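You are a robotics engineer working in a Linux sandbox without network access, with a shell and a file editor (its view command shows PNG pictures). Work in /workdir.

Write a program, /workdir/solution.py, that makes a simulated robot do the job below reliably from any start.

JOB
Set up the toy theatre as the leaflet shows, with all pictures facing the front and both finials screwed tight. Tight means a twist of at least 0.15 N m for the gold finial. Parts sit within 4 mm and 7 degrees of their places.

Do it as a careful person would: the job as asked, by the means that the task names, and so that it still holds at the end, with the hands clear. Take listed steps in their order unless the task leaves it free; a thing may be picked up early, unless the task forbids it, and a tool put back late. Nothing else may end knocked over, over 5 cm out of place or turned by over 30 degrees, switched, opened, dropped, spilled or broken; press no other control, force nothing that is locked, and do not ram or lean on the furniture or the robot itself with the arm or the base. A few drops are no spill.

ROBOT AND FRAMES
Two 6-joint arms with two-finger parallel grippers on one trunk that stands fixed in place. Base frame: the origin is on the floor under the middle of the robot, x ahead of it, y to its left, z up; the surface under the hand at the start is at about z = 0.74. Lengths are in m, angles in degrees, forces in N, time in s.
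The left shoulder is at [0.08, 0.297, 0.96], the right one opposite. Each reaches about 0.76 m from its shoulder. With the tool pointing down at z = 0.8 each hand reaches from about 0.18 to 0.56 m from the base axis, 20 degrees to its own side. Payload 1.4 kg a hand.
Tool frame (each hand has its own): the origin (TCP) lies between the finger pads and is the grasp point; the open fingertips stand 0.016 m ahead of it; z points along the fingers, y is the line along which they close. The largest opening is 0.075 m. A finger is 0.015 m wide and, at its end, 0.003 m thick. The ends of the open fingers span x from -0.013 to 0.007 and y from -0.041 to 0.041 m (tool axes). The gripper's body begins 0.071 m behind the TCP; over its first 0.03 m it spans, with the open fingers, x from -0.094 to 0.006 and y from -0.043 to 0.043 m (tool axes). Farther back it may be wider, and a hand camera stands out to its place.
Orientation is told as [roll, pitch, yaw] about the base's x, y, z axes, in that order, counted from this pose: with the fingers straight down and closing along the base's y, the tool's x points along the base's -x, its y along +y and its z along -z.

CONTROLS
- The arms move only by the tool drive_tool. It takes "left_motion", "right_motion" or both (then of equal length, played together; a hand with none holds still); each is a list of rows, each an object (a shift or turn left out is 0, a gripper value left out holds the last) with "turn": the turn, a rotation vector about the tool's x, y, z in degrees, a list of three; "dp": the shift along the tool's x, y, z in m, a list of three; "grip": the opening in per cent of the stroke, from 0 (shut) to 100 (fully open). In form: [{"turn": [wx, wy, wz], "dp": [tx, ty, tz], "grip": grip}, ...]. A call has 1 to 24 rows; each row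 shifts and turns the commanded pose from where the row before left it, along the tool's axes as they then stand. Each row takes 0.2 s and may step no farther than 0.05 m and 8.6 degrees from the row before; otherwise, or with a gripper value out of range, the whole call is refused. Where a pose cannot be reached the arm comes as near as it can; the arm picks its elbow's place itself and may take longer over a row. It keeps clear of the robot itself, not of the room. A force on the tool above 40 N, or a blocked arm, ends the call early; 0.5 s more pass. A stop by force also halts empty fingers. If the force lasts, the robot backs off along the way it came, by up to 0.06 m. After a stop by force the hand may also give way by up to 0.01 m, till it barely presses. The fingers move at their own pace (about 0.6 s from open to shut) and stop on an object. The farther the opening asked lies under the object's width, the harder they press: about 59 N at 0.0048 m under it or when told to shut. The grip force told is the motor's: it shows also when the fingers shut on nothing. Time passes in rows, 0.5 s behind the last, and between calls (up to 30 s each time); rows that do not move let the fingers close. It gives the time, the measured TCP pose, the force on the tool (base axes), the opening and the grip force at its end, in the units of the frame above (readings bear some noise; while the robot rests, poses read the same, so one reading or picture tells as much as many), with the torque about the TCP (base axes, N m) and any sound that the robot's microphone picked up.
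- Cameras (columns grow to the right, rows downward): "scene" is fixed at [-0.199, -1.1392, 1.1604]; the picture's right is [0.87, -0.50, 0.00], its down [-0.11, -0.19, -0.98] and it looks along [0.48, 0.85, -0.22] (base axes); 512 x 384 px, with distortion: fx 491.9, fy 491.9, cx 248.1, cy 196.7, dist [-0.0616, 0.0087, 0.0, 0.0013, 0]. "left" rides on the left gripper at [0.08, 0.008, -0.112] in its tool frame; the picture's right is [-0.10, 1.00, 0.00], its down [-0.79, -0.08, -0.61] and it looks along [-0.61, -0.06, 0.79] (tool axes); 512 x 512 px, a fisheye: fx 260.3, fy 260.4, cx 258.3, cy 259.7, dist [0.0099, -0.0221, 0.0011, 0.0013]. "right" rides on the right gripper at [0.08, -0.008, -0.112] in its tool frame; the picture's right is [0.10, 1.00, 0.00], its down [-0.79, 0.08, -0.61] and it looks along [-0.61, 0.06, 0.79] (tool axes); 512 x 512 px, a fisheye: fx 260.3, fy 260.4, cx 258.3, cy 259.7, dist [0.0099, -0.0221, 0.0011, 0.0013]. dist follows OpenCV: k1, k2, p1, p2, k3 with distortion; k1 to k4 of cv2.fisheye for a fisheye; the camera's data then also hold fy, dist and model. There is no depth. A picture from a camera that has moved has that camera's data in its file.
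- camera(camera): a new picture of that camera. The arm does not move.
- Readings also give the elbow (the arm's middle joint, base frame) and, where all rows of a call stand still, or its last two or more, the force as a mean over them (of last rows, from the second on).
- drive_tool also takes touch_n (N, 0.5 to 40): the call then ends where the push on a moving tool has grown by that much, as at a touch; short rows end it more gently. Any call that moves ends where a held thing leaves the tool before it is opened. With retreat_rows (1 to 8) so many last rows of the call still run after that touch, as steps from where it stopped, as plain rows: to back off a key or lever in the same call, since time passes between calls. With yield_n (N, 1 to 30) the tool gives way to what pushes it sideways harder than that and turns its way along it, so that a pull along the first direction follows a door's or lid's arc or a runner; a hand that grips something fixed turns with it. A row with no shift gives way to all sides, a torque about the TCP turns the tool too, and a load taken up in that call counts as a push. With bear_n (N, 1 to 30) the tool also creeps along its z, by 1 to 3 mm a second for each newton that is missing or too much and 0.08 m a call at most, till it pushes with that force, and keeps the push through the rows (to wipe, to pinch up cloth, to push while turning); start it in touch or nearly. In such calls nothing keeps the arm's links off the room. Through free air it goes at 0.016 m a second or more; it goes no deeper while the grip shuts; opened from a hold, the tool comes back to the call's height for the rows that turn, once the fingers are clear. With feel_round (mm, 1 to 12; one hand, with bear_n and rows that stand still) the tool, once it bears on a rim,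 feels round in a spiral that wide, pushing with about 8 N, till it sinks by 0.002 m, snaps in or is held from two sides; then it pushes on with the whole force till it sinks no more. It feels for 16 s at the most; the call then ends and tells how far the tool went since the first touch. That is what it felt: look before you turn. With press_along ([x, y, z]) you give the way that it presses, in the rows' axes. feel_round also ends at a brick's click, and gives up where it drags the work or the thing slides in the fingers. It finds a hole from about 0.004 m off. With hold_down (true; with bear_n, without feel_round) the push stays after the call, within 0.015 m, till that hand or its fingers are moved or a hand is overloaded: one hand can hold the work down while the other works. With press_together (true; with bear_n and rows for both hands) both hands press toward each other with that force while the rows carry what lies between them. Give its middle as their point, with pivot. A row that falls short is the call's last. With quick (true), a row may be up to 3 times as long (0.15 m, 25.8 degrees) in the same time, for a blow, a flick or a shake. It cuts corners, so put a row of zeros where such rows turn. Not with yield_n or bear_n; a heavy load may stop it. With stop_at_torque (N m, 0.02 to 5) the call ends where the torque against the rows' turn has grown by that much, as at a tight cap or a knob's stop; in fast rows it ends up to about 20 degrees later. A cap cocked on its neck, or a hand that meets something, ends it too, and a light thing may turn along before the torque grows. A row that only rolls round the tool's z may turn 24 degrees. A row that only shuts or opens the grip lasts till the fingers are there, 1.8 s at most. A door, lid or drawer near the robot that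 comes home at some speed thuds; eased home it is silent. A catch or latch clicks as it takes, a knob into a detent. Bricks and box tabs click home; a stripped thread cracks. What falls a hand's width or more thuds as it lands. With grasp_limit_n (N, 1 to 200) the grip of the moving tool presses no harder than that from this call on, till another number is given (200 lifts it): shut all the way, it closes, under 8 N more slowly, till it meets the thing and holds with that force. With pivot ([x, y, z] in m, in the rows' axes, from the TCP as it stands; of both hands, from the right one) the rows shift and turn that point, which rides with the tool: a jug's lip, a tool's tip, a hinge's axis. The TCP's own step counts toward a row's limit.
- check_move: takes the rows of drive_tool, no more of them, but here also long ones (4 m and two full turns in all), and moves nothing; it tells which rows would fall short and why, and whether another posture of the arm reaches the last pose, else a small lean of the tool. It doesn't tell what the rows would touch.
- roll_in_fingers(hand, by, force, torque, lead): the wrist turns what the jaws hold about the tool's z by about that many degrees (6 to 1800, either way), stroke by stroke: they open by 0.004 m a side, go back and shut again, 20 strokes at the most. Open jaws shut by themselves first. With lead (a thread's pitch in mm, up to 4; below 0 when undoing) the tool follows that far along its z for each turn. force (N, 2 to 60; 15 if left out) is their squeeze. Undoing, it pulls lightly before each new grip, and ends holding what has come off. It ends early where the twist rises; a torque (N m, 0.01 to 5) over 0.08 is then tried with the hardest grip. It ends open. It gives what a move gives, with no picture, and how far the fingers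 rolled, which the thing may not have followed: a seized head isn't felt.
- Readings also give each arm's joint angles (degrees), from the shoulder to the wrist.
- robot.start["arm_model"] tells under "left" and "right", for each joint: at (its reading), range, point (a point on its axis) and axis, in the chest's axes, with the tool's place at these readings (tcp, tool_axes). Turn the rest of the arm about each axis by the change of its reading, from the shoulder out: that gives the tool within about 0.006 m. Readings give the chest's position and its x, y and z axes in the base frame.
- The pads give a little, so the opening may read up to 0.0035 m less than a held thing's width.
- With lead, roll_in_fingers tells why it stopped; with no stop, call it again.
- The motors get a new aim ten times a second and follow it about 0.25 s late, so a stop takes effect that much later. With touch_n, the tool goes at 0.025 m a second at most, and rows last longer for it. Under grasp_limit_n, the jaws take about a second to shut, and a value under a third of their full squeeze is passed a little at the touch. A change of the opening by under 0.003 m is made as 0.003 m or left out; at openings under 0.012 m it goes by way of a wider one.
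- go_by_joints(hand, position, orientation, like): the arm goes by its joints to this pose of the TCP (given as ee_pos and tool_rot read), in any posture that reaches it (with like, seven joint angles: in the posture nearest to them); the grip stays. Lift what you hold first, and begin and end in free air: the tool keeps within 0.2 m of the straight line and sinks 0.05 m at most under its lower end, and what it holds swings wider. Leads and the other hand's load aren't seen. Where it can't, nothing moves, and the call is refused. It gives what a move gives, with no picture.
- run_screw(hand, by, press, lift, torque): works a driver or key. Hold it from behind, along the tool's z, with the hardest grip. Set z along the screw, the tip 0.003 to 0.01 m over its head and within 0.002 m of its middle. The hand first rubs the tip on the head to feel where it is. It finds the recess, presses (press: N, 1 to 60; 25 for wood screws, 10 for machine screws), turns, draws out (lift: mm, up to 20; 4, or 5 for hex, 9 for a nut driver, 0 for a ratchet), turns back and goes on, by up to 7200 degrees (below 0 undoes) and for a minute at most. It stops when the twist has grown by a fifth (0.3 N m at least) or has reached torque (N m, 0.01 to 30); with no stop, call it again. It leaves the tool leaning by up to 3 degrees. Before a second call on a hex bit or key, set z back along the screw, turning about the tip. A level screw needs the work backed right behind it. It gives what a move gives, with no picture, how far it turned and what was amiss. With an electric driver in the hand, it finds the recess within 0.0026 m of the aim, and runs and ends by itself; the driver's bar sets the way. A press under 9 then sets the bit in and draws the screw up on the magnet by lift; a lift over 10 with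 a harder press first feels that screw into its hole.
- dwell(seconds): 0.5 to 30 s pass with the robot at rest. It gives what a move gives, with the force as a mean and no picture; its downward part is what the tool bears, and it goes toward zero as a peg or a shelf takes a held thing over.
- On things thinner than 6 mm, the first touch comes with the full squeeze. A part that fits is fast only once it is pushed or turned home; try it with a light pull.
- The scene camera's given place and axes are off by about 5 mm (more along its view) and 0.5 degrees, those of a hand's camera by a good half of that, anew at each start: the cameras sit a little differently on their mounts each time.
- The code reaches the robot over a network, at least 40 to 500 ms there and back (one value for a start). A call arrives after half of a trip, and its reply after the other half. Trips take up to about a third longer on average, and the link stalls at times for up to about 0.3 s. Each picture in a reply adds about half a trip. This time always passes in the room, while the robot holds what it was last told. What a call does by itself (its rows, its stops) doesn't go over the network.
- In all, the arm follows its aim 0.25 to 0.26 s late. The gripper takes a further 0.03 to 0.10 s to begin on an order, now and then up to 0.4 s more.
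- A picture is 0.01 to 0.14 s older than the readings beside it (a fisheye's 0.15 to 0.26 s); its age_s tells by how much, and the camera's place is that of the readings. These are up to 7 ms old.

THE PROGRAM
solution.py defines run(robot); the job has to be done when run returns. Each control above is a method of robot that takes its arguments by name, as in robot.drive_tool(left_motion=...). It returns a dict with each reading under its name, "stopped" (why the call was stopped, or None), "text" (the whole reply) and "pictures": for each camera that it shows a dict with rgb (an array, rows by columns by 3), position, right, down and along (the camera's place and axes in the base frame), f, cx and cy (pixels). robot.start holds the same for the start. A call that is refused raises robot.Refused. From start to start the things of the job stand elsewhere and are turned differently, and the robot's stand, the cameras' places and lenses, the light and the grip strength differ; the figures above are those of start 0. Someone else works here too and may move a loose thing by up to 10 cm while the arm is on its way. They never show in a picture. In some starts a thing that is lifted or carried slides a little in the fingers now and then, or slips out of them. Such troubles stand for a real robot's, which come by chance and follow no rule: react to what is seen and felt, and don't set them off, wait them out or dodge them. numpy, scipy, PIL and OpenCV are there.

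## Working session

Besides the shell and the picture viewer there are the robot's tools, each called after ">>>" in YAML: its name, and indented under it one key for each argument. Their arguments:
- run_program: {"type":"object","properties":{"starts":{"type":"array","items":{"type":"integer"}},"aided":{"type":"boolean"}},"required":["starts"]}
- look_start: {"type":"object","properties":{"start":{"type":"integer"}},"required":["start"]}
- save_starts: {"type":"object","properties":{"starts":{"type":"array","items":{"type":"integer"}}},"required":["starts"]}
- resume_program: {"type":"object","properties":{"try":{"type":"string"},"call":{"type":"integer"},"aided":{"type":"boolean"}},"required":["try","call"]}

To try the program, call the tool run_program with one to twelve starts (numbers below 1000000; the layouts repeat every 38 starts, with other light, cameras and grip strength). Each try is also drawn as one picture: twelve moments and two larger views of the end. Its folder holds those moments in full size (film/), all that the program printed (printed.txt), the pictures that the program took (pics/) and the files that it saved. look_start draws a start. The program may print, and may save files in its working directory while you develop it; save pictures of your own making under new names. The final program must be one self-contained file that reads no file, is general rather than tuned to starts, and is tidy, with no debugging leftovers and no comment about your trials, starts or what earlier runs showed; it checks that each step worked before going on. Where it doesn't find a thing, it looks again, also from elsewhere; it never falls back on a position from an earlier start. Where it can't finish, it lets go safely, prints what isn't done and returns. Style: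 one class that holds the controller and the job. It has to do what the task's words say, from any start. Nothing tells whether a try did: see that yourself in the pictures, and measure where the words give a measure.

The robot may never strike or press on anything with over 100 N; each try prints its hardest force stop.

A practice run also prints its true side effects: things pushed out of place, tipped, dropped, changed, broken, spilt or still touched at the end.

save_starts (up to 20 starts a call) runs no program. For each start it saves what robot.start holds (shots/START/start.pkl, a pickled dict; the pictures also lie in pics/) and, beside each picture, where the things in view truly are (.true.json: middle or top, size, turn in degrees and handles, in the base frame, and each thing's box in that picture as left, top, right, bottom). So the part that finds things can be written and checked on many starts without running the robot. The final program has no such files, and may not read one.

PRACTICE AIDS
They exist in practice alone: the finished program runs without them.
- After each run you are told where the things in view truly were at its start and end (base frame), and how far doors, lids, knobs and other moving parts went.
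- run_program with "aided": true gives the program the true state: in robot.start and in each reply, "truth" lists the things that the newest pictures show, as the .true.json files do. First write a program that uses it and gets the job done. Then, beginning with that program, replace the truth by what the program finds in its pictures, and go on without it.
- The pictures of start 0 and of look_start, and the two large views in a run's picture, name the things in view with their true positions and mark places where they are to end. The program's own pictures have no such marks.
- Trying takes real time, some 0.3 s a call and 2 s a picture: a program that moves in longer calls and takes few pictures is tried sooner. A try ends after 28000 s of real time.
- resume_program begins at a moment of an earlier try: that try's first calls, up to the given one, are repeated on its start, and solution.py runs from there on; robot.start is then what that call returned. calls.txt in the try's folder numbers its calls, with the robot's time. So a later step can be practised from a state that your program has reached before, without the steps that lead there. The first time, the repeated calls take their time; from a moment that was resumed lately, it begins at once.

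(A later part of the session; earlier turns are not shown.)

```bash
cd /workdir && cat dev/arm.py dev/find.py dev/harness.py
```

```text
from kit import *


# ---------------------------------------------------------------- the arms

UPPER_ARM, FOREARM, FOREARM_BEND, WRIST = 0.264, np.hypot(0.245, 0.06), np.arctan2(0.06, 0.245), 0.074
TOOL_FROM_WRIST = np.array([0.044, 0, 0.1663])
JOINT_RANGES = DEG * np.array([(-140, -88, 2, -88, -88, -118), (140, 118, 175, 88, 88, 118)])
JOINT_LAGS = DEG * np.array([0.12, 0.45, 0.25, 0.3, 0.26, 0.25])  # how far friction keeps each joint behind its aim
JOINT_LEVERS = np.array([0.5, 0.5, 0.45, 0.3, 0.25, 0.15])
# A finger's sections (mm): z, y of its inner and its outer face, x of its slanted edge
FINGER = np.array([(16, 0, 2.5, -5), (5, 0, 4.6, -15), (-6, 0, 6.3, -23), (-20, 0.8, 11, -36), (-34, 2, 17, -60),
                   (-48, 3, 23, -94), (-58, 3, 24, -94)])


def to_joints(hand, tools):
    """The joint angles for tool poses, and how far they stay from the arm's limits (negative: out of reach)."""
    wrist = tools[..., :3, 3] - tools[..., :3, :3] @ TOOL_FROM_WRIST - hand.shoulder
    swing = np.arctan2(wrist[..., 1], wrist[..., 0])
    local = spin(-swing[..., None] * Z) @ tools[..., :3, :3]
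    pitch = np.arctan2(local[..., 0, 2], local[..., 2, 2])
    local = spin(-pitch[..., None] * Y) @ local
    out, up = length(wrist[..., :2]) - 0.02 - WRIST * np.sin(pitch), wrist[..., 2] - WRIST * np.cos(pitch)
    span = np.hypot(out, up)
    bend = np.arccos(np.clip((span ** 2 - UPPER_ARM ** 2 - FOREARM ** 2) / (2 * UPPER_ARM * FOREARM), -1, 1))
    lean = np.arctan2(out, up) - np.arctan2(FOREARM * np.sin(bend), UPPER_ARM + FOREARM * np.cos(bend))
    joints = np.stack([swing, lean, bend + FOREARM_BEND, (pitch - lean - bend - FOREARM_BEND + np.pi) % (2 * np.pi) - np.pi,
                       np.arctan2(local[..., 1, 2], local[..., 2, 2]), np.arctan2(local[..., 0, 1], local[..., 0, 0])], -1)
    spare = np.minimum(joints - JOINT_RANGES[0], JOINT_RANGES[1] - joints).min(-1)
    return joints, np.minimum(spare, 10 * (UPPER_ARM + FOREARM - span))


def to_links(hand, joints):
    """The tool's pose at these joint angles, and each joint's place and axis."""
    axes = np.array([Z, Y, Y, Y, -X, -Z])
    steps = np.array([hand.shoulder, 0.02 * X, UPPER_ARM * Z, (-0.06, 0, 0.245), WRIST * Z, 0 * Z])
    link, places, directions = np.eye(4), [], []
    for k in range(6):
        link = link @ pose(steps[k], spin(joints[..., k, None] * axes[k]))
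        places.append(link[..., :3, 3])
        directions.append(link[..., :3, :3] @ axes[k])
    return Thing(tool=link @ pose(TOOL_FROM_WRIST), places=np.stack(places, -2), axes=np.stack(directions, -2))


def error_effects(hand, joints):
    """How each unknown of the arm's calibration shifts and turns the tool, in the tool's axes."""
    links = to_links(hand, joints)
    tip, axes = links.tool[..., None, :3, 3], links.tool[..., :3, :3]
    masses = np.concatenate([links.places[..., 2:5, :], apply(links.tool, [(-0.04, 0, -0.1)]).reshape(tip.shape)], -2)
    levers = np.cross(masses[..., None, :, :] - links.places[..., :, None, :], -Z)
    beyond = np.array([(1, 1, 1, 1), (1, 1, 1, 1), (0, 1, 1, 1), (0, 0, 1, 1), (0, 0, 0, 1), (0, 0, 0, 1)])
    loads = np.einsum('...jmk,...jk,jm->...j', levers, links.axes, beyond * (1, 0.7, 0.3, 0.7)) / (1, 0.8, 0.4, 0.1, 0.05, 0.02)
    each = np.concatenate([np.cross(links.axes, tip - links.places) @ axes, links.axes @ axes], -1)
    stand = np.concatenate([np.concatenate([axes, 0 * axes], -1),
                            np.concatenate([np.cross(np.eye(3), tip - (0.45, 0, 0.75)) @ axes, axes], -1)], -2)
    effects = [each * factor[..., None] for factor in (joints ** 0, joints ** 0, loads, np.tanh(8 * loads))]
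    return np.swapaxes(np.concatenate(effects + [stand, 0 * each + np.eye(6)], -2), -1, -2)


# The unknowns: each joint's passing play, offset, sag and play under load; the arm's stand; the tool's mount
ERROR_SIZES = np.r_[np.outer([0.35, 0.8, 0.5, 0.4], [1, 0.6, 0.6, 1, 1.3, 1.5]).ravel() * DEG, np.diag(spread((10, 10, 4), (0.3, 0.3, 1.2))),
                    np.diag(spread(1.5, 1.7))]


def true_tool(hand, joints):
    return nudge(to_links(hand, joints).tool, error_effects(hand, joints) @ hand.errors)


def joints_for(hand, tools):
    """The joint readings at which the tool truly has these poses, and how far they stay from the limits."""
    joints, spare = to_joints(hand, tools)
    for _ in range(2):
        errors = error_effects(hand, joints) @ hand.errors
        joints, spare = to_joints(hand, tools @ inverse(nudge(np.eye(4), errors)))
    return joints, spare


def lags_of(hand):
    """How far the joints stand behind their aims, as far as their friction accounts for it."""
    return np.clip(to_joints(hand, hand.aim)[0] - hand.joints, -JOINT_LAGS, JOINT_LAGS)


def tool_doubt(hand):
    """The uncertainty of the tool's true pose, as a matrix root."""
    effects = error_effects(hand, hand.joints)
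    return np.linalg.cholesky(effects @ hand.doubts @ effects.T)


def learn_errors(hand, root, values, covariance):
    """Kalman step: a picture moved the tool by root @ values and left this share of its uncertainty."""
    gain = hand.doubts @ np.linalg.solve(root, error_effects(hand, hand.joints)).T
    hand.errors = hand.errors + gain @ values
    hand.doubts = hand.doubts - gain @ (np.eye(6) - covariance) @ gain.T


def forget_play(hand, travel):
    """The joints' play changes as they move."""
    kept = np.r_[np.full(6, 0.95 * np.exp(-travel / 0.5)), np.full(len(ERROR_SIZES) - 6, 0.9998)]
    hand.errors = hand.errors * kept
    hand.doubts = hand.doubts * np.outer(kept, kept) + np.diag((1 - kept ** 2) * ERROR_SIZES ** 2)


def finger_model(side):
    rings = [np.array([(6, inner, z), (6, outer, z), (back, outer, z), (back, inner, z)]) * (1, side, 1)
             for z, inner, outer, back in FINGER]
    return shape(*[loft(first, second, 'hand', exact=second[0, 2] > -50) for first, second in zip(rings, rings[1:])])


def palm_model():
    return shape(box((-94, 7), (-45, 45), (-80, -56), 'hand', exact=False),
                 box((68, 92), (-18, 18), (-140, -122), 'hand', exact=False),
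                 loft(ring(30, -80, (-44, 0), 8), ring(34, -270, (-44, 0), 8), 'hand', exact=False))


def make_hand(name, start):
    side = 1 if name == 'left' else -1
    tool = frame(name + ' hand', None, np.eye(4), palm_model())
    hand = Thing(name=name, side=side, shoulder=np.add(start['chest position'], (0.06, 0.3 * side, 0)), tool=tool,
                 fingers=[frame(f'{name} finger {k}', tool, np.eye(4), finger_model(k)) for k in (1, -1)],
                 errors=0 * ERROR_SIZES, doubts=np.diag(ERROR_SIZES ** 2), joints=None, held=None)
    take_readings(hand, start)
    hand.aim = hand.read
    hand.eye = frame(name + ' camera', tool, inverse(hand.read) @ camera_pose(start['pictures'][name]))
    return hand


def camera_pose(picture):
    return pose(picture['position'], Rotation.from_matrix(np.c_[picture['right'], picture['down'], picture['along']]).as_matrix())


def take_readings(hand, reply):
    axes = Rotation.from_euler('xyz', reply[hand.name + '_tool_rot'], degrees=True).as_matrix() @ TOOL_DOWN
    hand.read, hand.opening = pose(reply[hand.name + '_ee_pos'], axes), reply[hand.name + '_width']
    hand.squeeze, hand.twist = reply[hand.name + '_grip_force'], reply[hand.name + '_ft_torque'][2]
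    joints = to_joints(hand, hand.read)[0]
    if hand.joints is not None and length(joints - hand.joints) > 0.2 * DEG:
        forget_play(hand, length(joints - hand.joints))
    hand.joints, hand.tool.pose = joints, true_tool(hand, joints)
    for finger, side in zip(hand.fingers, (1, -1)):
        finger.pose = pose(side * hand.opening / 2 * Y)


# ---------------------------------------------------------------- room to move

def finger_balls():
    """Balls (x, y, z, radius) that fill a finger."""
    balls, z = [], 13.8
    while z > -56:
        outer, back = (np.interp(-z, -FINGER[:, 0], FINGER[:, column]) for column in (2, 3))
        radius = max(2.2, 0.55 * outer)
        ends = 6 - 0.8 * radius, back + 0.8 * radius
        balls += [(x, outer / 2, z, radius) for x in np.linspace(*ends, int((ends[0] - ends[1]) / (1.7 * radius)) + 2)]
        z -= 1.7 * radius
    return np.array(balls) * MM


FINGER_BALLS = finger_balls()
PALM_BALLS = MM * np.array([(x, y, -70, 14) for x in np.linspace(-83, -4, 5) for y in np.linspace(-34, 34, 5)]
                           + [(-44, 0, z, 32) for z in (-105, -135, -165, -195)] + [(-84, 0, -93, 19)]
                           + [(x, 0, -114, 9) for x in (0, 20, 40, 58)] + [(80, y, -112, 18) for y in (-10, 10)])


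def gripper_balls(opening, load=()):
    """Balls that fill the gripper and the points that it carries, in the tool's axes."""
    finger = FINGER_BALLS + (0, opening / 2, 0, 0)
    load = np.reshape(load, (-1, 3))
    load = load[thin_out(load, 7 * MM)]
    return np.r_[finger, finger * (1, -1, 1, 1), PALM_BALLS, np.c_[load, np.full(len(load), 1 * MM)]]


def arm_balls(hand, joints, tools, gripper):
    """The middles and the radii of balls that fill the gripper and its arm."""
    links = to_links(hand, joints)
    elbow, bend, wrist = (links.places[:, k] for k in (2, 3, 4))
    arm = [wrist + 0.045 * links.axes[:, 4], (wrist + bend) / 2] + [bend + share * (elbow - bend) for share in np.linspace(0, 1, 6)]
    return np.concatenate([apply(tools, gripper[:, :3]), np.stack(arm, 1)], 1), np.r_[gripper[:, 3], 0.036, 0.038, [0.05] * 6]


def gaps_between(middles, radii, other):
    """For each set of balls, its least distance from another arm's balls."""
    others, sizes = other[0][0], other[1]
    gaps = np.full(len(middles), 1.0)
    for k in np.flatnonzero(cKDTree(others).query(middles, distance_upper_bound=0.16)[0].min(1) < 1):
        gaps[k] = (cdist(middles[k], others) - radii[:, None] - sizes).min()
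    return gaps


def gaps_in(room, middles, radii, give=0):
    """For each set of balls, its least distance from the things, the table, the leaflet and the robot's trunk.

    The fingertips may come nearer to the table by 'give'. The bulky parts keep higher beside the board,
    where other things may lie."""
    on_board = over_board(apply(inverse(room.board), middles), -2 * MM)
    x, y, z = np.moveaxis(apply(inverse(room.table), middles), -1, 0)
    floor = np.where(on_board, -0.018, -0.024 + 0.045 * (np.abs(y) > 0.41) * (radii > 0.0135))
    leaflet = np.maximum.reduce([0.175 + 0.25 * z - x, np.abs(y) - 0.31, z - 0.26])
    trunk = np.maximum(middles[..., 0] - 0.12, middles[..., 2] - 0.93)
    gaps = np.minimum.reduce([z - floor + give * (radii < 4 * MM), leaflet, trunk]) - radii
    for some in (radii <= 0.015, radii > 0.015):
        near = room.things.query(middles[:, some], distance_upper_bound=radii[some].max() + 0.025)[0]
        gaps[:, some] = np.minimum(gaps[:, some], near - radii[some])
    return gaps.min(1, initial=0.025)
from arm import *


# ---------------------------------------------------------------- searching pictures

def likeness(colours, paints):
    """How much the colours look like these paints, from 0 to 1; shade and sheen count less than hue."""
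    miss, tones = tone(colours) - TONES[paints], TONES[paints]
    vivid, ray = length(tones[..., :2]), unit(tones[..., :2] + 1e-6)
    paler = np.sum(miss[..., :2] * ray, -1) / (0.05 + 0.22 * vivid)
    other = (miss[..., 0] * ray[..., 1] - miss[..., 1] * ray[..., 0]) / (0.05 + 0.07 * vivid)
    return (1 + (paler ** 2 + other ** 2 + (miss[..., 2] / 0.35) ** 2) / 6) ** -3 * (paints != PAINT['unknown'])


def resting(model, up):
    """The model's pose with this side up, its middle over the origin and its lowest point at height 0."""
    axes = Rotation.align_vectors([Z], [up])[0].as_matrix()
    skin = model.skin @ axes.T
    return pose(-np.r_[(axes @ model.middle)[:2], skin[:, 2].min()], axes)


def stencil(model, rest):
    """Points that are seen from above on the resting model, their paints, and points on the floor around it."""
    skin = apply(rest, model.skin)
    pitch = max(2 * MM, np.sqrt(np.prod(np.ptp(skin, axis=0)[:2]) / 160))
    low, high = skin.min(0) - 3 * pitch, skin.max(0) + 3 * pitch
    grid = np.mgrid[low[0]:high[0]:pitch, low[1]:high[1]:pitch, 0:1].reshape(3, -1).T
    rays = unit(grid - 2 * Z)
    face, depth = cast(2 * Z, rays, apply(rest, model.faces))
    apart = cKDTree(skin[:, :2]).query(grid[:, :2])[0]
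    rim = grid[(face < 0) & (apart > 5 * MM) & (apart < 5 * MM + 1.2 * pitch)]
    return (2 * Z + rays * depth[:, None])[face >= 0], model.paints[face[face >= 0]], rim[::len(rim) // 40 + 1]


def backdrop(view, nodes):
    """The view at half size: its colours, how well the known things explain them, and the points of these that it shows."""
    grid = np.mgrid[0:view.rgb.shape[0]:2, 0:view.rgb.shape[1]:2].transpose(1, 2, 0)[..., ::-1] + 0.0
    colours = view.rgb[::2, ::2]
    _, behind, depths = (each.reshape(grid.shape[:2]) for each in look_along(view, grid.reshape(-1, 2), nodes))
    explained = np.max([likeness(colours, np.roll(behind, step, axis)) for step in (-1, 1) for axis in (0, 1)], 0)
    return Thing(view=view, colours=colours, explained=explained,
                 floors=world(view.eye)[:3, 3] + to_rays(view, grid) * depths[..., None],
                 clear=in_picture(view, grid) & (behind != PAINT['hand']) & (depths < 0.55))


def suggest(back, model, ups, turns, most):
    """Poses at which the model, lying on the known things, would explain colours that these don't explain."""
    view, floors, origin = back.view, back.floors, world(back.view.eye)[:3, 3]
    own = np.unique(model.paints)
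    evidence = np.stack([(likeness(back.colours, paint) - back.explained) * back.clear for paint in own] + [0.0 * back.clear])
    evidence[own.size] = -np.maximum(evidence[np.flatnonzero(own != PAINT['board'])].max(0), 0)
    evidence = ndimage.gaussian_filter(evidence, (0, 0.8, 0.8))
    evidence[:, [0, -1]] = evidence[:, :, [0, -1]] = 0
    scored = []
    for up in ups:
        rest = resting(model, up)
        points, paints, rim = stencil(model, rest)
        layers = np.r_[np.searchsorted(own, paints), np.full(len(rim), own.size)]
        weights = np.r_[np.full(len(points), 1 / len(points)), np.full(len(rim), 0.8 / len(rim))]
        main = np.bincount(layers[:len(points)], paints != PAINT['board']).argmax()
        anchors = points[layers[:len(points)] == main]
        anchors = anchors[len(anchors) // 8::len(anchors) // 4 + 1]
        pitch = max(3 * MM, model.radius / 16)
        seeds = floors[(evidence[main] > 0.25) & (floors[..., 2] < TABLE_HEIGHT + 0.035)]
        seeds = seeds[thin_out(seeds[:, :2], pitch)][:, None]
        seeds = seeds + (origin - seeds) * anchors[:, 2:] / (origin[2] - seeds[..., 2:])
        for turn in turns if len(seeds) else ():
            middles = (seeds - anchors @ spin(turn * Z).T).reshape(-1, 3)
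            poses = pose(middles[thin_out(middles, pitch)], spin(turn * Z))
            cells = to_pixels(view, apply(inverse(world(view.eye)) @ poses, np.r_[points, rim])) / 2
            cells = np.clip(np.round(cells).astype(int), 0, np.array(floors.shape[1::-1]) - 1)
            scores = evidence[layers, cells[..., 1], cells[..., 0]] @ weights
            scored += [(scores[k], id(up), poses[k] @ rest) for k in np.argsort(-scores)[:4] if scores[k] > 0.1]
    chosen = []
    for score, kind, place in sorted(scored, key=lambda each: -each[0]):
        if len(chosen) < most and not any(kind == other and alike(model, place, taken, 0.5) for _, other, taken in chosen):
            chosen.append((score, kind, place))
    return [(score, place) for score, _, place in chosen]


def alike(model, first, second, within):
    """Whether the model fills the same space at two poses, within this share of its size."""
    apart = cKDTree(apply(first, model.skin)).query(apply(second, model.skin[::8]))[0]
    return np.percentile(apart, 95) < within * (0.3 * model.radius + 0.015)


def shows(result, node):
    """Whether a fit found the node's outline, as far as the pictures should show it."""
    return result.count[node.name] < 25 or result.share[node.name] > 0.4


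def agreement(views, nodes, node):
    """How much of the node the pictures should show, and how well the colours match its paints at each spot."""
    seen, matches = [], [np.zeros(1)]
    for view in views:
        pixels = project(view, apply(world(node), node.model.skin[::3]))
        pixels = pixels[thin_out(pixels, 3)]
        inside = pixels[in_picture(view, pixels)]
        owners, paints, _ = look_along(view, inside, nodes)
        own = (owners == [each is node for each in nodes].index(True)) & (paints != PAINT['unknown'])
        seen.append(own.sum() / len(pixels))
        if own.any():
            matches.append(likeness(sample(view.rgb, inside[None, own])[0], paints[own]))
    return max(seen), np.concatenate(matches)


def weigh(views, nodes, model, place):
    """Fits the model to the views from this place on: how well it shows there (about 1 at best), and its pose then."""
    trial = frame('trial', None, place, model)
    for shift, turn, rounds in ((6, 8, 3), (2, 4, 2)):
        result = fit(views, nodes + [trial], [trial], [(trial, spread_about(trial, shift, turn))], rounds)
        count, share = result.count['trial'], result.share['trial']
        if share < 0.2:
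            return 0.0, trial.pose
    seen, colours = agreement(views, nodes + [trial], trial)
    sunk = max(0, TABLE_HEIGHT - apply(trial.pose, model.skin)[:, 2].min())
    return share * count / (count + 8) + 0.6 * colours.mean() - 0.5 * max(0, 0.5 - seen) - 25 * sunk, trial.pose


def sightings(backs, nodes, guide, ups):
    """The different poses at which the views seem to show the guide, with their scores."""
    views, turns = [back.view for back in backs], np.arange(0, 360, 10) * DEG
    guesses = [(*guess, back.view) for back in backs for guess in suggest(back, guide, ups, turns, 6)]
    found = []
    for worth, place, view in sorted(guesses, key=lambda each: -each[0])[:24]:
        sight = world(view.eye)[:3, 3] - apply(place, guide.middle)
        for raised in (place, shifted(place, 0.016 * sight / sight[2]))[:2 if worth > 0.3 else 1]:
            if not any(score > 1 and alike(guide, raised, taken, 0.15) for score, taken in found):
                found.append(weigh(views, nodes, guide, raised))
    found.sort(key=lambda each: -each[0])
    return [(score, place) for k, (score, place) in enumerate(found)
            if score > 0.4 and not any(alike(guide, place, taken, 0.1) for _, taken in found[:k])]


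def readings_of(views, nodes, part, place):
    """The scores and the poses of the likeliest ways in which the part can be turned at this place."""
    def colours(trial):
        return np.sum(np.minimum(agreement(views, nodes + [trial], trial)[1], 0.45) - 0.15)

    trials = [frame('trial', None, place @ mixup, part.model) for mixup in part.mixups]
    return [weigh(views, nodes, part.model, trial.pose) for trial in sorted(trials, key=colours)[-3:]]


def clash(first, first_place, second, second_place):
    """Whether two parts would fill the same space."""
    apart = cKDTree(apply(first_place, first.model.skin)).query(apply(second_place, second.model.skin))[0]
    return (apart < 4 * MM).sum() > 0.3 * min(len(first.model.skin), len(second.model.skin))
# development only: logs, overlays and checkpoints round the builder
import pickle as _pk, time as _time, os as _os, traceback as _tb
np.set_printoptions(precision=1, suppress=True, linewidth=200)
_K = np.r_[[1e3] * 3, [1 / DEG] * 3]
_log = None
def say(*a):
    global _log
    _log = _log or open('log.txt', 'w'); print(*a, file=_log, flush=True)
def _overlay(view, nodes, wanted):
    im = cv2.resize(np.clip(255 * (view.rgb.clip(0) / 255) ** 0.85, 0, 255).astype(np.uint8), None, fx=2, fy=2, interpolation=cv2.INTER_CUBIC)
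    m = outlines(view, nodes, wanted)
    if len(m.owner):
        st, me = find_steps(m, 3); f = ((abs(st) < 1.2) & (me > 0.15)).any(1)
        for p, g in zip(m.pixels, f):
            c = ((p + 0.5) * 2 - 0.5) * 16; cv2.circle(im, (int(c[0]), int(c[1])), 12, (0, 255, 0) if g else (255, 0, 255), -1, cv2.LINE_AA, 4)
    return im[..., ::-1]
class Spy:
    def __init__(s, robot): s.r = robot; s.start = robot.start; s.Refused = getattr(robot, 'Refused', Exception); s.n = 0; s.t = 0; s.calls = []; s.last = {}
    def __getattr__(s, name):
        def f(**kw):
            r = getattr(s.r, name)(**kw); s.n += 1; s.t = r.get('time', s.t)
            if name != 'camera': s.last = r
            s.calls.append((s.n, name, kw, {k: v for k, v in r.items() if k not in ('pictures', 'text')}))
            extra = [l for l in r['text'].split('\n') if l and not l.startswith(('left_', 'right_', 'chest', 'time', 'left joints', 'right joints'))] if name != 'camera' else []
            if r['stopped'] or extra: say(f'   #{s.n} {name} !', r['stopped'], extra)
            return r
        return f
class Dev(TheatreBuilder):
    depth = 0; QUIET = ('other', 'nodes', 'call', 'room', 'balls', 'body', 'view_of', 'snap', 'keep', 'drive', 'route', 'align', 'look', 'misses', 'goal_costs', 'source_costs', 'meeting', 'watch', 'above', 'glide', 'doubt', 'standoff', 'withdraw', 'close_in', 'let_go', 'target', 'stroke', 'scattered', 'swung', 'pulled', 'shut_idle', 'squeeze', 'engaged', 'seated', 'free_spots', 'handle_hold', 'next_part', 'build', 'reach', 'outlook', 'prepare', 'assemble')
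    def __init__(s, robot):
        super().__init__(Spy(robot)); s.lessons = []; _os.makedirs('ov', exist_ok=True)
    def align(s, views, loose=(), *a, **kw):
        before = [v.hand.tool.pose for v in views] + [s.stage.pose] + [n.pose for n, _ in loose]; t = _time.time()
        r = super().align(views, loose, *a, **kw)
        after = [v.hand.tool.pose for v in views] + [s.stage.pose] + [n.pose for n, _ in loose]
        say('  ' * s.depth + f'#{s.robot.n} align', 'ok' if r.good else 'BAD', f'{_time.time()-t:.1f}s', [(c, round(float(x), 2)) for c, x in r.by_view], {k: (r.count[k], round(x, 2)) for k, x in r.share.items() if k != 'board'},
            *[f'{n}{twist_to(x, y) * _K}' for n, x, y in zip([v.hand.name[0] for v in views] + ['st'] + ['pt'] * 9, before, after) if n != 'st' or np.abs(twist_to(x, y) * _K).max() > 0.25])
        for k, v in enumerate(views):
            n = s.robot.n - len(views) + 1 + k
            cv2.imwrite(f'ov/{n:03d}_{v.hand.name}.jpg', _overlay(v, s.nodes(), [x for x in s.nodes() if x is not s.table]))
            root = np.eye(6)
            s.lessons.append(dict(n=n, hand=v.hand.name, good=r.good, joints=v.hand.joints, read=v.hand.read, tool=v.hand.tool.pose, before=before[k], eye=v.hand.eye.pose, opening=v.hand.opening, held=v.hand.held and v.hand.held.name,
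                                  poses={x.name: world(x) for x in s.nodes() + v.blinds}, by_view=r.by_view[k]))
        return r
    def watch(s, part, *a, **kw):
        r = super().watch(part, *a, **kw); m = s.misses(part) * 1e3
        seen, col = agreement(r.views, s.nodes(), part)
        say('  ' * s.depth + f'      seen {seen:.2f} col {col.mean():.2f}', *(('miss', m.ravel(), 'tilt', spin_of((inverse(s.target(part)) @ world(part))[:3, :3]) / DEG) if np.abs(m).max() < 45 else ()))
        return r
    def glide(s, hand, aim, step, **kw):
        d = (aim - hand.aim)[:3, 3]; r0 = hand.read; r = super().glide(hand, aim, step, **kw)
        if _tb.extract_stack()[-2].name != 'move': say('  ' * s.depth + f'#{s.robot.n} glide', d * 1e3, 'went', (hand.read - r0)[:3, 3] * 1e3, 'lead', (hand.aim - hand.read)[:3, 3] * 1e3, 'F', s.reading(hand))
        return r
    def reading(s, h): return np.array(s.robot.last.get(h.name + '_wrist_force', (0, 0, 0)))
    def persist(s, action, *part):
        s.checkpoint(part[0].name if part else 'step'); return TheatreBuilder.persist(s, action, *part)
    def recover(s, part):
        s.checkpoint('RECOVER'); return TheatreBuilder.recover(s, part)
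    def sweep(s, hand, tools, **kw):
        r = super().sweep(hand, tools, **kw)
        say('  ' * s.depth + f'#{s.robot.n} sweep {len(tools)}', r, 'J6', round(hand.joints[5] / DEG), 'Tz', hand.twist, 'F', s.reading(hand), 'err', (hand.tool.pose - tools[-1])[:3, 3] * 1e3); return r
    def plan(s, part):
        t = _time.time(); c, holds = super().plan(part)
        say('  ' * s.depth + f'#{s.robot.n} plan {part.name} {c:.1f}', *[f'{h.hand.name[0]}{h.width*1e3:.0f}' for h in holds], f'{_time.time()-t:.0f}s'); return c, holds
    def locate(s, parts, views):
        t = _time.time(); _pk.dump((parts, views, s.nodes()), open(f'views_{s.robot.n:03d}.pkl', 'wb')); r = super().locate(parts, views)
        say('  ' * s.depth + f'#{s.robot.n} locate {len(views)} views {_time.time()-t:.0f}s', *[f'{p.name} ' + ('MISSING' if p in r else str(apply(inverse(s.table.pose) @ world(p), p.model.middle) * 1e3)) for p in parts]); return r
    def checkpoint(s, tag):
        _pk.dump({k: v for k, v in vars(s).items() if k not in ('robot', 'lessons', 'setbacks')}, open(f'state_{s.robot.n:03d}.pkl', 'wb')); say(f'== checkpoint {s.robot.n} {tag} t={s.robot.t}')
def _short(x):
    if isinstance(x, Thing): return getattr(x, 'name', 'thing')
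    if isinstance(x, np.ndarray): return str(x[:3, 3] * 1e3) if x.shape == (4, 4) else str(x) if x.size < 7 else 'array'
    if isinstance(x, (list, tuple)): return '[' + ','.join(_short(y) for y in x[:4]) + ']'
    return f'{x:.4g}' if isinstance(x, float) else str(x)
def _wrap(name):
    def f(s, *a, **kw):
        t = _time.time(); big = name not in ('move', 'set_opening', 'travel')
        if big: say('  ' * s.depth + f'#{s.robot.n} > {name}', *map(_short, a))
        s.depth += 1
        try: r = getattr(TheatreBuilder, name)(s, *a, **kw)
        except RuntimeError as e:
            if not hasattr(e, 'told'): e.told = say(f'#{s.robot.n} !! {name}:', e)
            raise
        finally: s.depth -= 1
        more = ''
        if not big: h = a[0]; more = f'F{s.reading(h)} w{h.opening*1e3:.1f}' + (f' err{np.r_[(h.tool.pose[:3,3]-a[1][:3,3])*1e3, spin_of(h.tool.pose[:3,:3]@a[1][:3,:3].T)/DEG]}' if name != 'set_opening' else '')
        say('  ' * s.depth + f'#{s.robot.n} < {name}', *(() if big else map(_short, a)), '->', _short(r), f'{_time.time()-t:.1f}s', more); return r
    return f
for _n, _f in list(vars(TheatreBuilder).items()):
    if callable(_f) and not _n.startswith('_') and _n not in Dev.QUIET and _n not in vars(Dev): setattr(Dev, _n, _wrap(_n))
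def run(robot):
    t = _time.time()
    if 'RESUME' in globals():
        d = Dev.__new__(Dev); d.robot = Spy(robot); d.lessons = []; _os.makedirs('ov', exist_ok=True); restore(d, '/workdir/runs/' + RESUME); Dev.prepare = lambda s: None
    else: d = Dev(robot)
    try: dev_main(d)
    except Exception: say(_tb.format_exc()); print(_tb.format_exc().strip().split('\n')[-1])
    finally:
        _pk.dump((d.lessons, d.robot.calls), open('record.pkl', 'wb')); d.checkpoint('end'); print(f'real {_time.time()-t:.0f}s')
def restore(d, path):
    vars(d).update(_pk.load(open(path, 'rb'))); d.setbacks = (RuntimeError, d.robot.Refused); d.depth = 0; d.robot.n = int(path.split('_')[-1][:-4]); renew(d)
def renew(d):
    fresh = make_parts(); d.P = {p.name: p for p in d.parts}; d.parts = [d.P[f.name] for f in fresh]
    for f, p in zip(fresh, d.parts):
        for k, v in vars(f).items():
            if k not in ('parent', 'pose', 'done') or not hasattr(p, k): setattr(p, k, [d.P[x.name] for x in v] if k == 'posts' else v)
        p.grips = make_grips(p)
    if d.table.parent is not None:
        d.table.parent, d.table.pose = None, d.board.pose
        for p in d.parts: p.done = p.parent is d.stage
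        for h in d.hands: h.squeeze = h.twist = 0
```

```bash
cd /workdir; cat tmp/ed.py; cat dev/off.py dev/replay.py; cat tmp/p2.py; cat tmp/t6.py; cat tmp/t9.py
```

```text
def sub(path, old, new, n=1):
    path='/workdir/dev/'+path+'.py' if '.' not in path else path
    s=open(path).read(); assert s.count(old)==n,(path,old,s.count(old)); open(path,'w').write(s.replace(old,new))
def between(path, a, b, new):
    path='/workdir/dev/'+path+'.py'; s=open(path).read(); i=s.index(a); j=s.index(b,i); open(path,'w').write(s[:i]+new+s[j:])
import sys,pickle,glob,time; sys.path.insert(0,'/workdir/dev')
from job import *
import job
np.set_printoptions(precision=1,suppress=True,linewidth=200)
def state(path):
    if not path.endswith('.pkl'): path=sorted(glob.glob(f'/workdir/runs/{path}/state_*.pkl'))[-1]
    else: path='/workdir/runs/'+path
    d=TheatreBuilder.__new__(TheatreBuilder); vars(d).update(pickle.load(open(path,'rb'))); renew(d); return d
def put(h,T,opening=None):
    h.joints=joints_for(h,T)[0]; h.tool.pose=true_tool(h,h.joints); h.read=h.aim=to_links(h,h.joints).tool
    if opening is not None:
        h.opening=opening
        for f,s in zip(h.fingers,(1,-1)): f.pose=pose(s*opening/2*Y)
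def hold(d,p,H):
    p.parent,p.pose=H.hand.tool,inverse(H.pose); H.hand.held=p; H.hand.width=H.width; put(H.hand,H.hand.tool.pose,H.width)
def fake_travel(d):
    def travel(h,g):
        ok=d.route(h,g) is not None
        if ok: put(h,g)
        else: print('   no route')
        return ok
    d.travel=travel
def renew(d):
    fresh = make_parts(); d.P = {p.name: p for p in d.parts}; d.parts = [d.P[f.name] for f in fresh]
    for f, p in zip(fresh, d.parts):
        for k, v in vars(f).items():
            if k not in ('parent', 'pose', 'done') or not hasattr(p, k): setattr(p, k, [d.P[x.name] for x in v] if k == 'posts' else v)
        p.grips = make_grips(p)
    if d.table.parent is not None:
        d.table.parent, d.table.pose = None, d.board.pose
        for p in d.parts: p.done = p.parent is d.stage
        for h in d.hands: h.squeeze = h.twist = 0
import sys,pickle,glob,json,os; sys.path.insert(0,'/workdir/dev')
from job import *
from PIL import Image
_parts={p.name:p for p in make_parts()}
MODELS={**{n:p.model for n,p in _parts.items()},'board':board_model(),'stage':stage_model(),'table':table_model()}
for h in('left','right'):
    MODELS[h+' hand']=palm_model()
    for k in(1,-1): MODELS[f'{h} finger {k}']=finger_model(k)
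import functools
@functools.cache
def record(run): return pickle.load(open(f'{run}/record.pkl','rb'))
def lessons(run): return record(run)[0]
def pic_of(run,n,hand):
    L=[l for l in lessons(run) if l['n']>0]; fs=sorted(glob.glob(f'{run}/pics/*.png'),key=lambda f:int(os.path.basename(f).split('_')[0])); calls=record(run)[1]
    cams=[c[0] for c in calls if c[1]=='camera']; fs=[f for f in fs if not os.path.basename(f).startswith('000')]
    f=fs[cams.index(n)-len(cams)]; assert hand in f,(f,hand)
    p=json.load(open(f[:-4]+'.json')); p['rgb']=np.array(Image.open(f).convert('RGB')); return p
def rebuild(run,l):
    p=pic_of(run,l['n'],l['hand']); ns={n:frame(n,None,P,MODELS[n]) for n,P in l['poses'].items()}
    bl=[n for k,n in ns.items() if 'hand' in k or 'finger' in k]; nodes=[n for n in ns.values() if not any(n is b for b in bl)]
    return make_view(p,frame('eye',None,l['tool']@l['eye']),bl),nodes
# offline dry run of the decisions:  p2.py K..
import sys,pickle,time,glob,os; sys.path.insert(0,'/workdir/dev')
from job import *
from truth import truth
np.set_printoptions(precision=0,suppress=True,linewidth=200)
class R: Refused=KeyError
class Dry(TheatreBuilder):
    s=''
    def find_board(s): pass
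    def search(s,parts,near=()):
        if not hasattr(s,'seen'):
            s.seen=1
            for p in parts:
                p.pose=s.L[p.name]; p.parent=s.board if over_board(apply(p.pose,p.model.middle),0) else s.table
    def plan(s,p): s.last=super().plan(p); return s.last
    def take(s,p,h): s.cur=p; s.h=h
    def withdraw(s,h): pass
    def hand_over(s,*a): pass
    def set_down(s,h,spot):
        p=s.cur; p.parent,p.pose=s.board,inverse(s.board.pose)@spot; s.s+=f' [shelve {p.name} {h.name[0]} {apply(p.pose,p.model.middle)[:2]*1e3}]'
    def drag_board(s,h,pull): s.s+=f' [drag {h.name[0]} {pull*1e3:.0f} c{s.handle_hold(h,pull)[0]:.1f}]'; s.board.pose=s.swung(h,pull)
    def insert(s,p,h):
        c,H=s.last; s.s+=f' | {p.name[:2] if p.kind=="cutout" else p.name[0]+p.name.split()[-1][:2]} {c:.1f}'+('' if p.kind=='cutout' else '>'.join(f'{x.hand.name[0]}{x.width*1e3:.0f}' for x in H))
        p.parent,p.pose=s.stage,p.place
    def screw(s,*a): pass
    press_home=watch=inspect=stand_down=screw
    def recover(s,p): raise SystemError
def setup(k):
    r=R(); r.start=pickle.load(open(f'/workdir/shots/{k}/start.pkl','rb')); d=Dry(r); S=truth(k)['S']
    d.board.pose=pose(S); d.table.parent=None; d.table.pose=pose(S); d.L=pickle.load(open(f'/workdir/tmp/lay{k}.pkl','rb'))
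    return d,S
if __name__=='__main__':
  for k in map(int,sys.argv[1:]):
    d,S=setup(k); t=time.time()
    try: d.build()
    except SystemError: d.s+=' FAIL'
    print(k,S[:2]*100,d.s,f'{time.time()-t:.0f}s',flush=True)
import sys; sys.path.insert(0,'/workdir/dev')
from off import *
import __main__; __main__.Thing=Thing
d=state('031_start75/state_1201.pkl')
for p in d.parts: print(p.name,(d.misses(p)*1e3).ravel(),spin_of((inverse(d.target(p))@world(p))[:3,:3])/DEG)
d=state('031_start74/state_444.pkl'); p=d.P['arch']; print(world(p).round(2), d.board.pose.round(3))
for h in d.hands:
    c=d.source_costs(h,p,p.grips)[0]; print(h.name,np.isfinite(c).sum(),c.min(), 'goal',np.isfinite(d.goal_costs(h,p,p.grips)).sum(), 'reach',(joints_for(h,world(p)@p.grips.poses)[1]>2*DEG).sum())
d=state('031_start74/state_008.pkl'); p=d.P['arch']; print(world(p).round(2)); print(d.outlook(p))
for h in d.hands:
    c=d.source_costs(h,p,p.grips)[0]; print(h.name,np.isfinite(c).sum(),c.min())
import re,sys,numpy as np,collections
np.set_printoptions(precision=1,suppress=True,linewidth=200)
R=collections.defaultdict(list); shares=[]
for run in sys.argv[1:]:
    t=open(f'/workdir/runs/{run}/log.txt').read().split('\n'); name=None; last=None; press=None
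    for l in t:
        m=re.search(r'> (press_home|screw) (.*) (left|right) \[',l)
        if m: name=m.group(2)
        m=re.search(r'miss \[(.*)\] tilt \[(.*)\]',l)
        if m: last=np.array((m.group(1)+' '+m.group(2)).split(),float)
        if '< press_home' in l: press=last
        if '< install' in l and name: R[name].append((press,last)); name=None
        m=re.search(r"'stage': \((\d+), ([\d.]+)\)",l)
        if m and 'align ok' in l and int(m.group(1))>=25: shares.append((float(m.group(2)),int(m.group(1)),run,l.split()[0]))
for n,v in R.items():
    print(n)
    for a,b in v: print('   pressed',(a[:3]+a[3:6])/2 if a is not None else '','free',(b[:3]+b[3:6])/2,b[6:])
print(sorted(shares)[:25])
```

```bash
cd /workdir && for r in 031_start75 031_start50 031_start67 030_start8; do echo $r; grep -E "set_opening (left|right) 0 " runs/$r/log.txt | grep -oE "w2[0-9]\.[0-9]" | tr '\n' ' '; echo; done; python tmp/t9.py 031_start50 031_start75 031_start67 031_start74 019_start8 019_start23 019_start11 2>&1 | cut -c1-200 | head -70
```

```text
031_start75
w23.0 w22.3 w22.8 w22.3 w22.8 w22.5 w22.5 w22.5 w22.5 w22.5 w22.3 w22.8 w22.1 w22.8 w22.3 w22.5 w22.3 w22.5 w22.3 w22.3 w22.8 w22.1 w22.8 w22.1 w22.8 w22.3 w22.5 w22.5 w22.3 w22.8 w22.5 w22.3 w22.3 w22.8 w22.8 w22.5 w22.3 w22.3 w22.5 w22.8 w22.8 w22.5 w22.3 w22.3 w22.5 w22.8 w22.8 w22.3 w22.3 w22.8 
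031_start50
w23.2 w22.3 w24.9 w22.3 w22.3 w22.6 w22.6 
031_start67
w22.6 w23.4 w22.6 w23.0 w23.0 w23.0 w22.6 w22.6 w22.6 w22.6 w22.6 w22.6 w22.6 w22.2 
030_start8
w22.3 w22.6 w22.9 w22.6 w22.3 w22.6 w22.6 w22.9 w22.6 w22.6 w22.3 w22.3 w22.6 w22.9 w22.9 w22.9 w22.6 w22.3 w22.6 w22.6 w22.9 w22.3 w22.6 w22.6 w22.3 w22.6 w22.6 w22.3 w22.3 w22.0 w22.3 w22.3 
flower bank
   pressed [-1.5 -1.6  2. ] free [-1.4 -1.9  2.9] [ 0.1 -0.1 -0. ]
   pressed [-1.3 -1.7  0.9] free [-0.9 -1.8  1.3] [-0.4  1.6 -0. ]
   pressed [0.2 0.4 0.8] free [-0.8  0.1  0.9] [0.2 1.7 0. ]
   pressed [-0.7 -1.3  0. ] free [-0.9 -1.4  0.6] [-0.5  1.4 -0. ]
creature
   pressed [ 0.  -0.6  0.2] free [-0.1 -0.3  0.9] [ 0.2  0.1 -0. ]
   pressed [ 0.1 -0.7 -0.1] free [-0.3 -1.1  0.2] [-0.4  0.2 -0.1]
   pressed [-0.1 -1.3  0.2] free [-0.1 -1.2  0.6] [-0.2  0.2  0. ]
   pressed [-0.3 -0.9  0.3] free [ 0.  -0.9  0.9] [-0.6  0.2  0. ]
pine tree
   pressed [ 0.2 -0.2 -0.2] free [-0.3 -0.6  0.5] [-0.1  0.2  0.1]
   pressed [0.  0.5 0.3] free [-0.2  1.4  0.6] [0.4 0.3 0. ]
   pressed [-0.2 -0.3  0.1] free [ 0.  -1.4  1.1] [-0.3  0.2  0. ]
   pressed [ 0.3 -0.2  7.9] free [-0.4 -0.5  0.9] [-0.1  0.2 -1.4]
oak tree
   pressed [ 0.1 -1.4  0.9] free [ 0.  -1.3  1.2] [-0.3 -0.  -0.3]
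   pressed [ 0.1 -0.   0.3] free [-0.1  0.1  0.8] [ 0.2  0.2 -0.1]
   pressed [ 0.1 -0.2  0.3] free [-0.1 -0.3  0.7] [ 0.1  0.3 -0. ]
   pressed [-0.1 -0.2  0.4] free [-0.8 -0.   0.5] [-0.  -1.  -0.5]
tower
   pressed [ 0.5 -1.3 -0.8] free [ 0.1 -0.5  0.6] [-0.5  2.8 -0.4]
   pressed [ 0.2 -1.1 -0.9] free [ 0.1 -1.  -0.4] [-0.2  0.  -0.1]
   pressed [ 0.3 -1.1 -0.5] free [ 0.1 -1.3  0.3] [-0.5 -0.1 -0.2]
   pressed [-0.1  0.3 -0.3] free [-0.2  0.  -0.1] [-0.1  0.   0.1]
mountain
   pressed [0.3 0.  5.3] free [-0.9  0.2  6.4] [-0.3  0.7 -0.5]
   pressed [ 0.1  0.1 -0.2] free [-0.2 -0.2 -0.1] [-0.   0.1  0. ]
   pressed [0.4 0.  6.1] free [-0.5 -0.3  7.2] [-0.3  0.2 -0.7]
   pressed [ 0.3 -0.1  1.6] free [-0.1 -0.3  2.1] [ 0.1 -0.  -0.1]
night sky
   pressed [0.2 0.1 0.1] free [-0.6 -0.8  0.5] [-0.1  0.1 -0. ]
   pressed [ 0.2 -0.1  0.4] free [-0.  -0.1  1. ] [-0.1  0.1 -0. ]
   pressed [0.  0.1 5.8] free [0.1 0.4 0.3] [ 0.2 -0.   0.1]
   pressed [1.  0.9 0. ] free [ 1.   1.9 -0. ] [ 0.5 -0.3 -0. ]
left post
   pressed [ 0.2 -0.1 -0.2] free [0.1 0.1 0.1] [ 0.  -0.1  0.3]
   pressed [ 0.1 -0.7 -0.7] free [-0.  -0.5 -0.7] [-0.3 -0.   0. ]
   pressed [ 0.  -0.2 -0.6] free [ 0.   0.1 -0.2] [ 0.2 -0.   0.3]
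   pressed [-0.1  0.9  0. ] free [ 0.2  0.5 -0.2] [ 0.2 -0.   0.3]
right post
   pressed [ 1.1 -1.1  9.8] free [ 0.9 -0.6 10.2] [ 0.1 -0.4 -0.2]
   pressed [ 0.4 -1.2  9.4] free [ 0.3 -0.8  9.8] [-1.  -0.  -1.3]
   pressed [ 0.1 -0.6  0.9] free [ 0.5 -0.2  0.9] [-0.5 -0.2 -0.3]
   pressed [-0.1 -0.2 -0.2] free [ 0.  -0.2  0.1] [-0.1  0.1  0.3]
arch
   pressed [1.1 0.4 0.6] free [0.9 0.4 0.3] [ 0.1  0.2 -0.3]
   pressed [0.7 0.3 0.4] free [0.9 0.6 0.1] [-0.  -1.  -0.1]
   pressed [-0.1  0.1  0.5] free [-0.7  0.8  0.4] [-0.1 -0.6 -0.3]
right finial
   pressed [0.7 0.3 0.4] free [ 0.2 -2.4 -1.1] [ -0.   -0.1 -71.7]
   pressed [-0.1  0.1  0.5] free [-0.5  1.5  0.5] [   0.4    0.1 -179.7]
left finial
   pressed [0.7 0.3 0.4] free [-0.4  1.   0.7] [   0.3    0.2 -113.9]
[(0.0, 26, '019_start23', '#4'), (0.03, 116, '031_start50', '#1418'), (0.05, 92, '031_start50', '#1445'), (0.06, 235, '031_start50', '#1493'), (0.07, 233, '031_start50', '#1486'), (0.08, 66, '031_star
```

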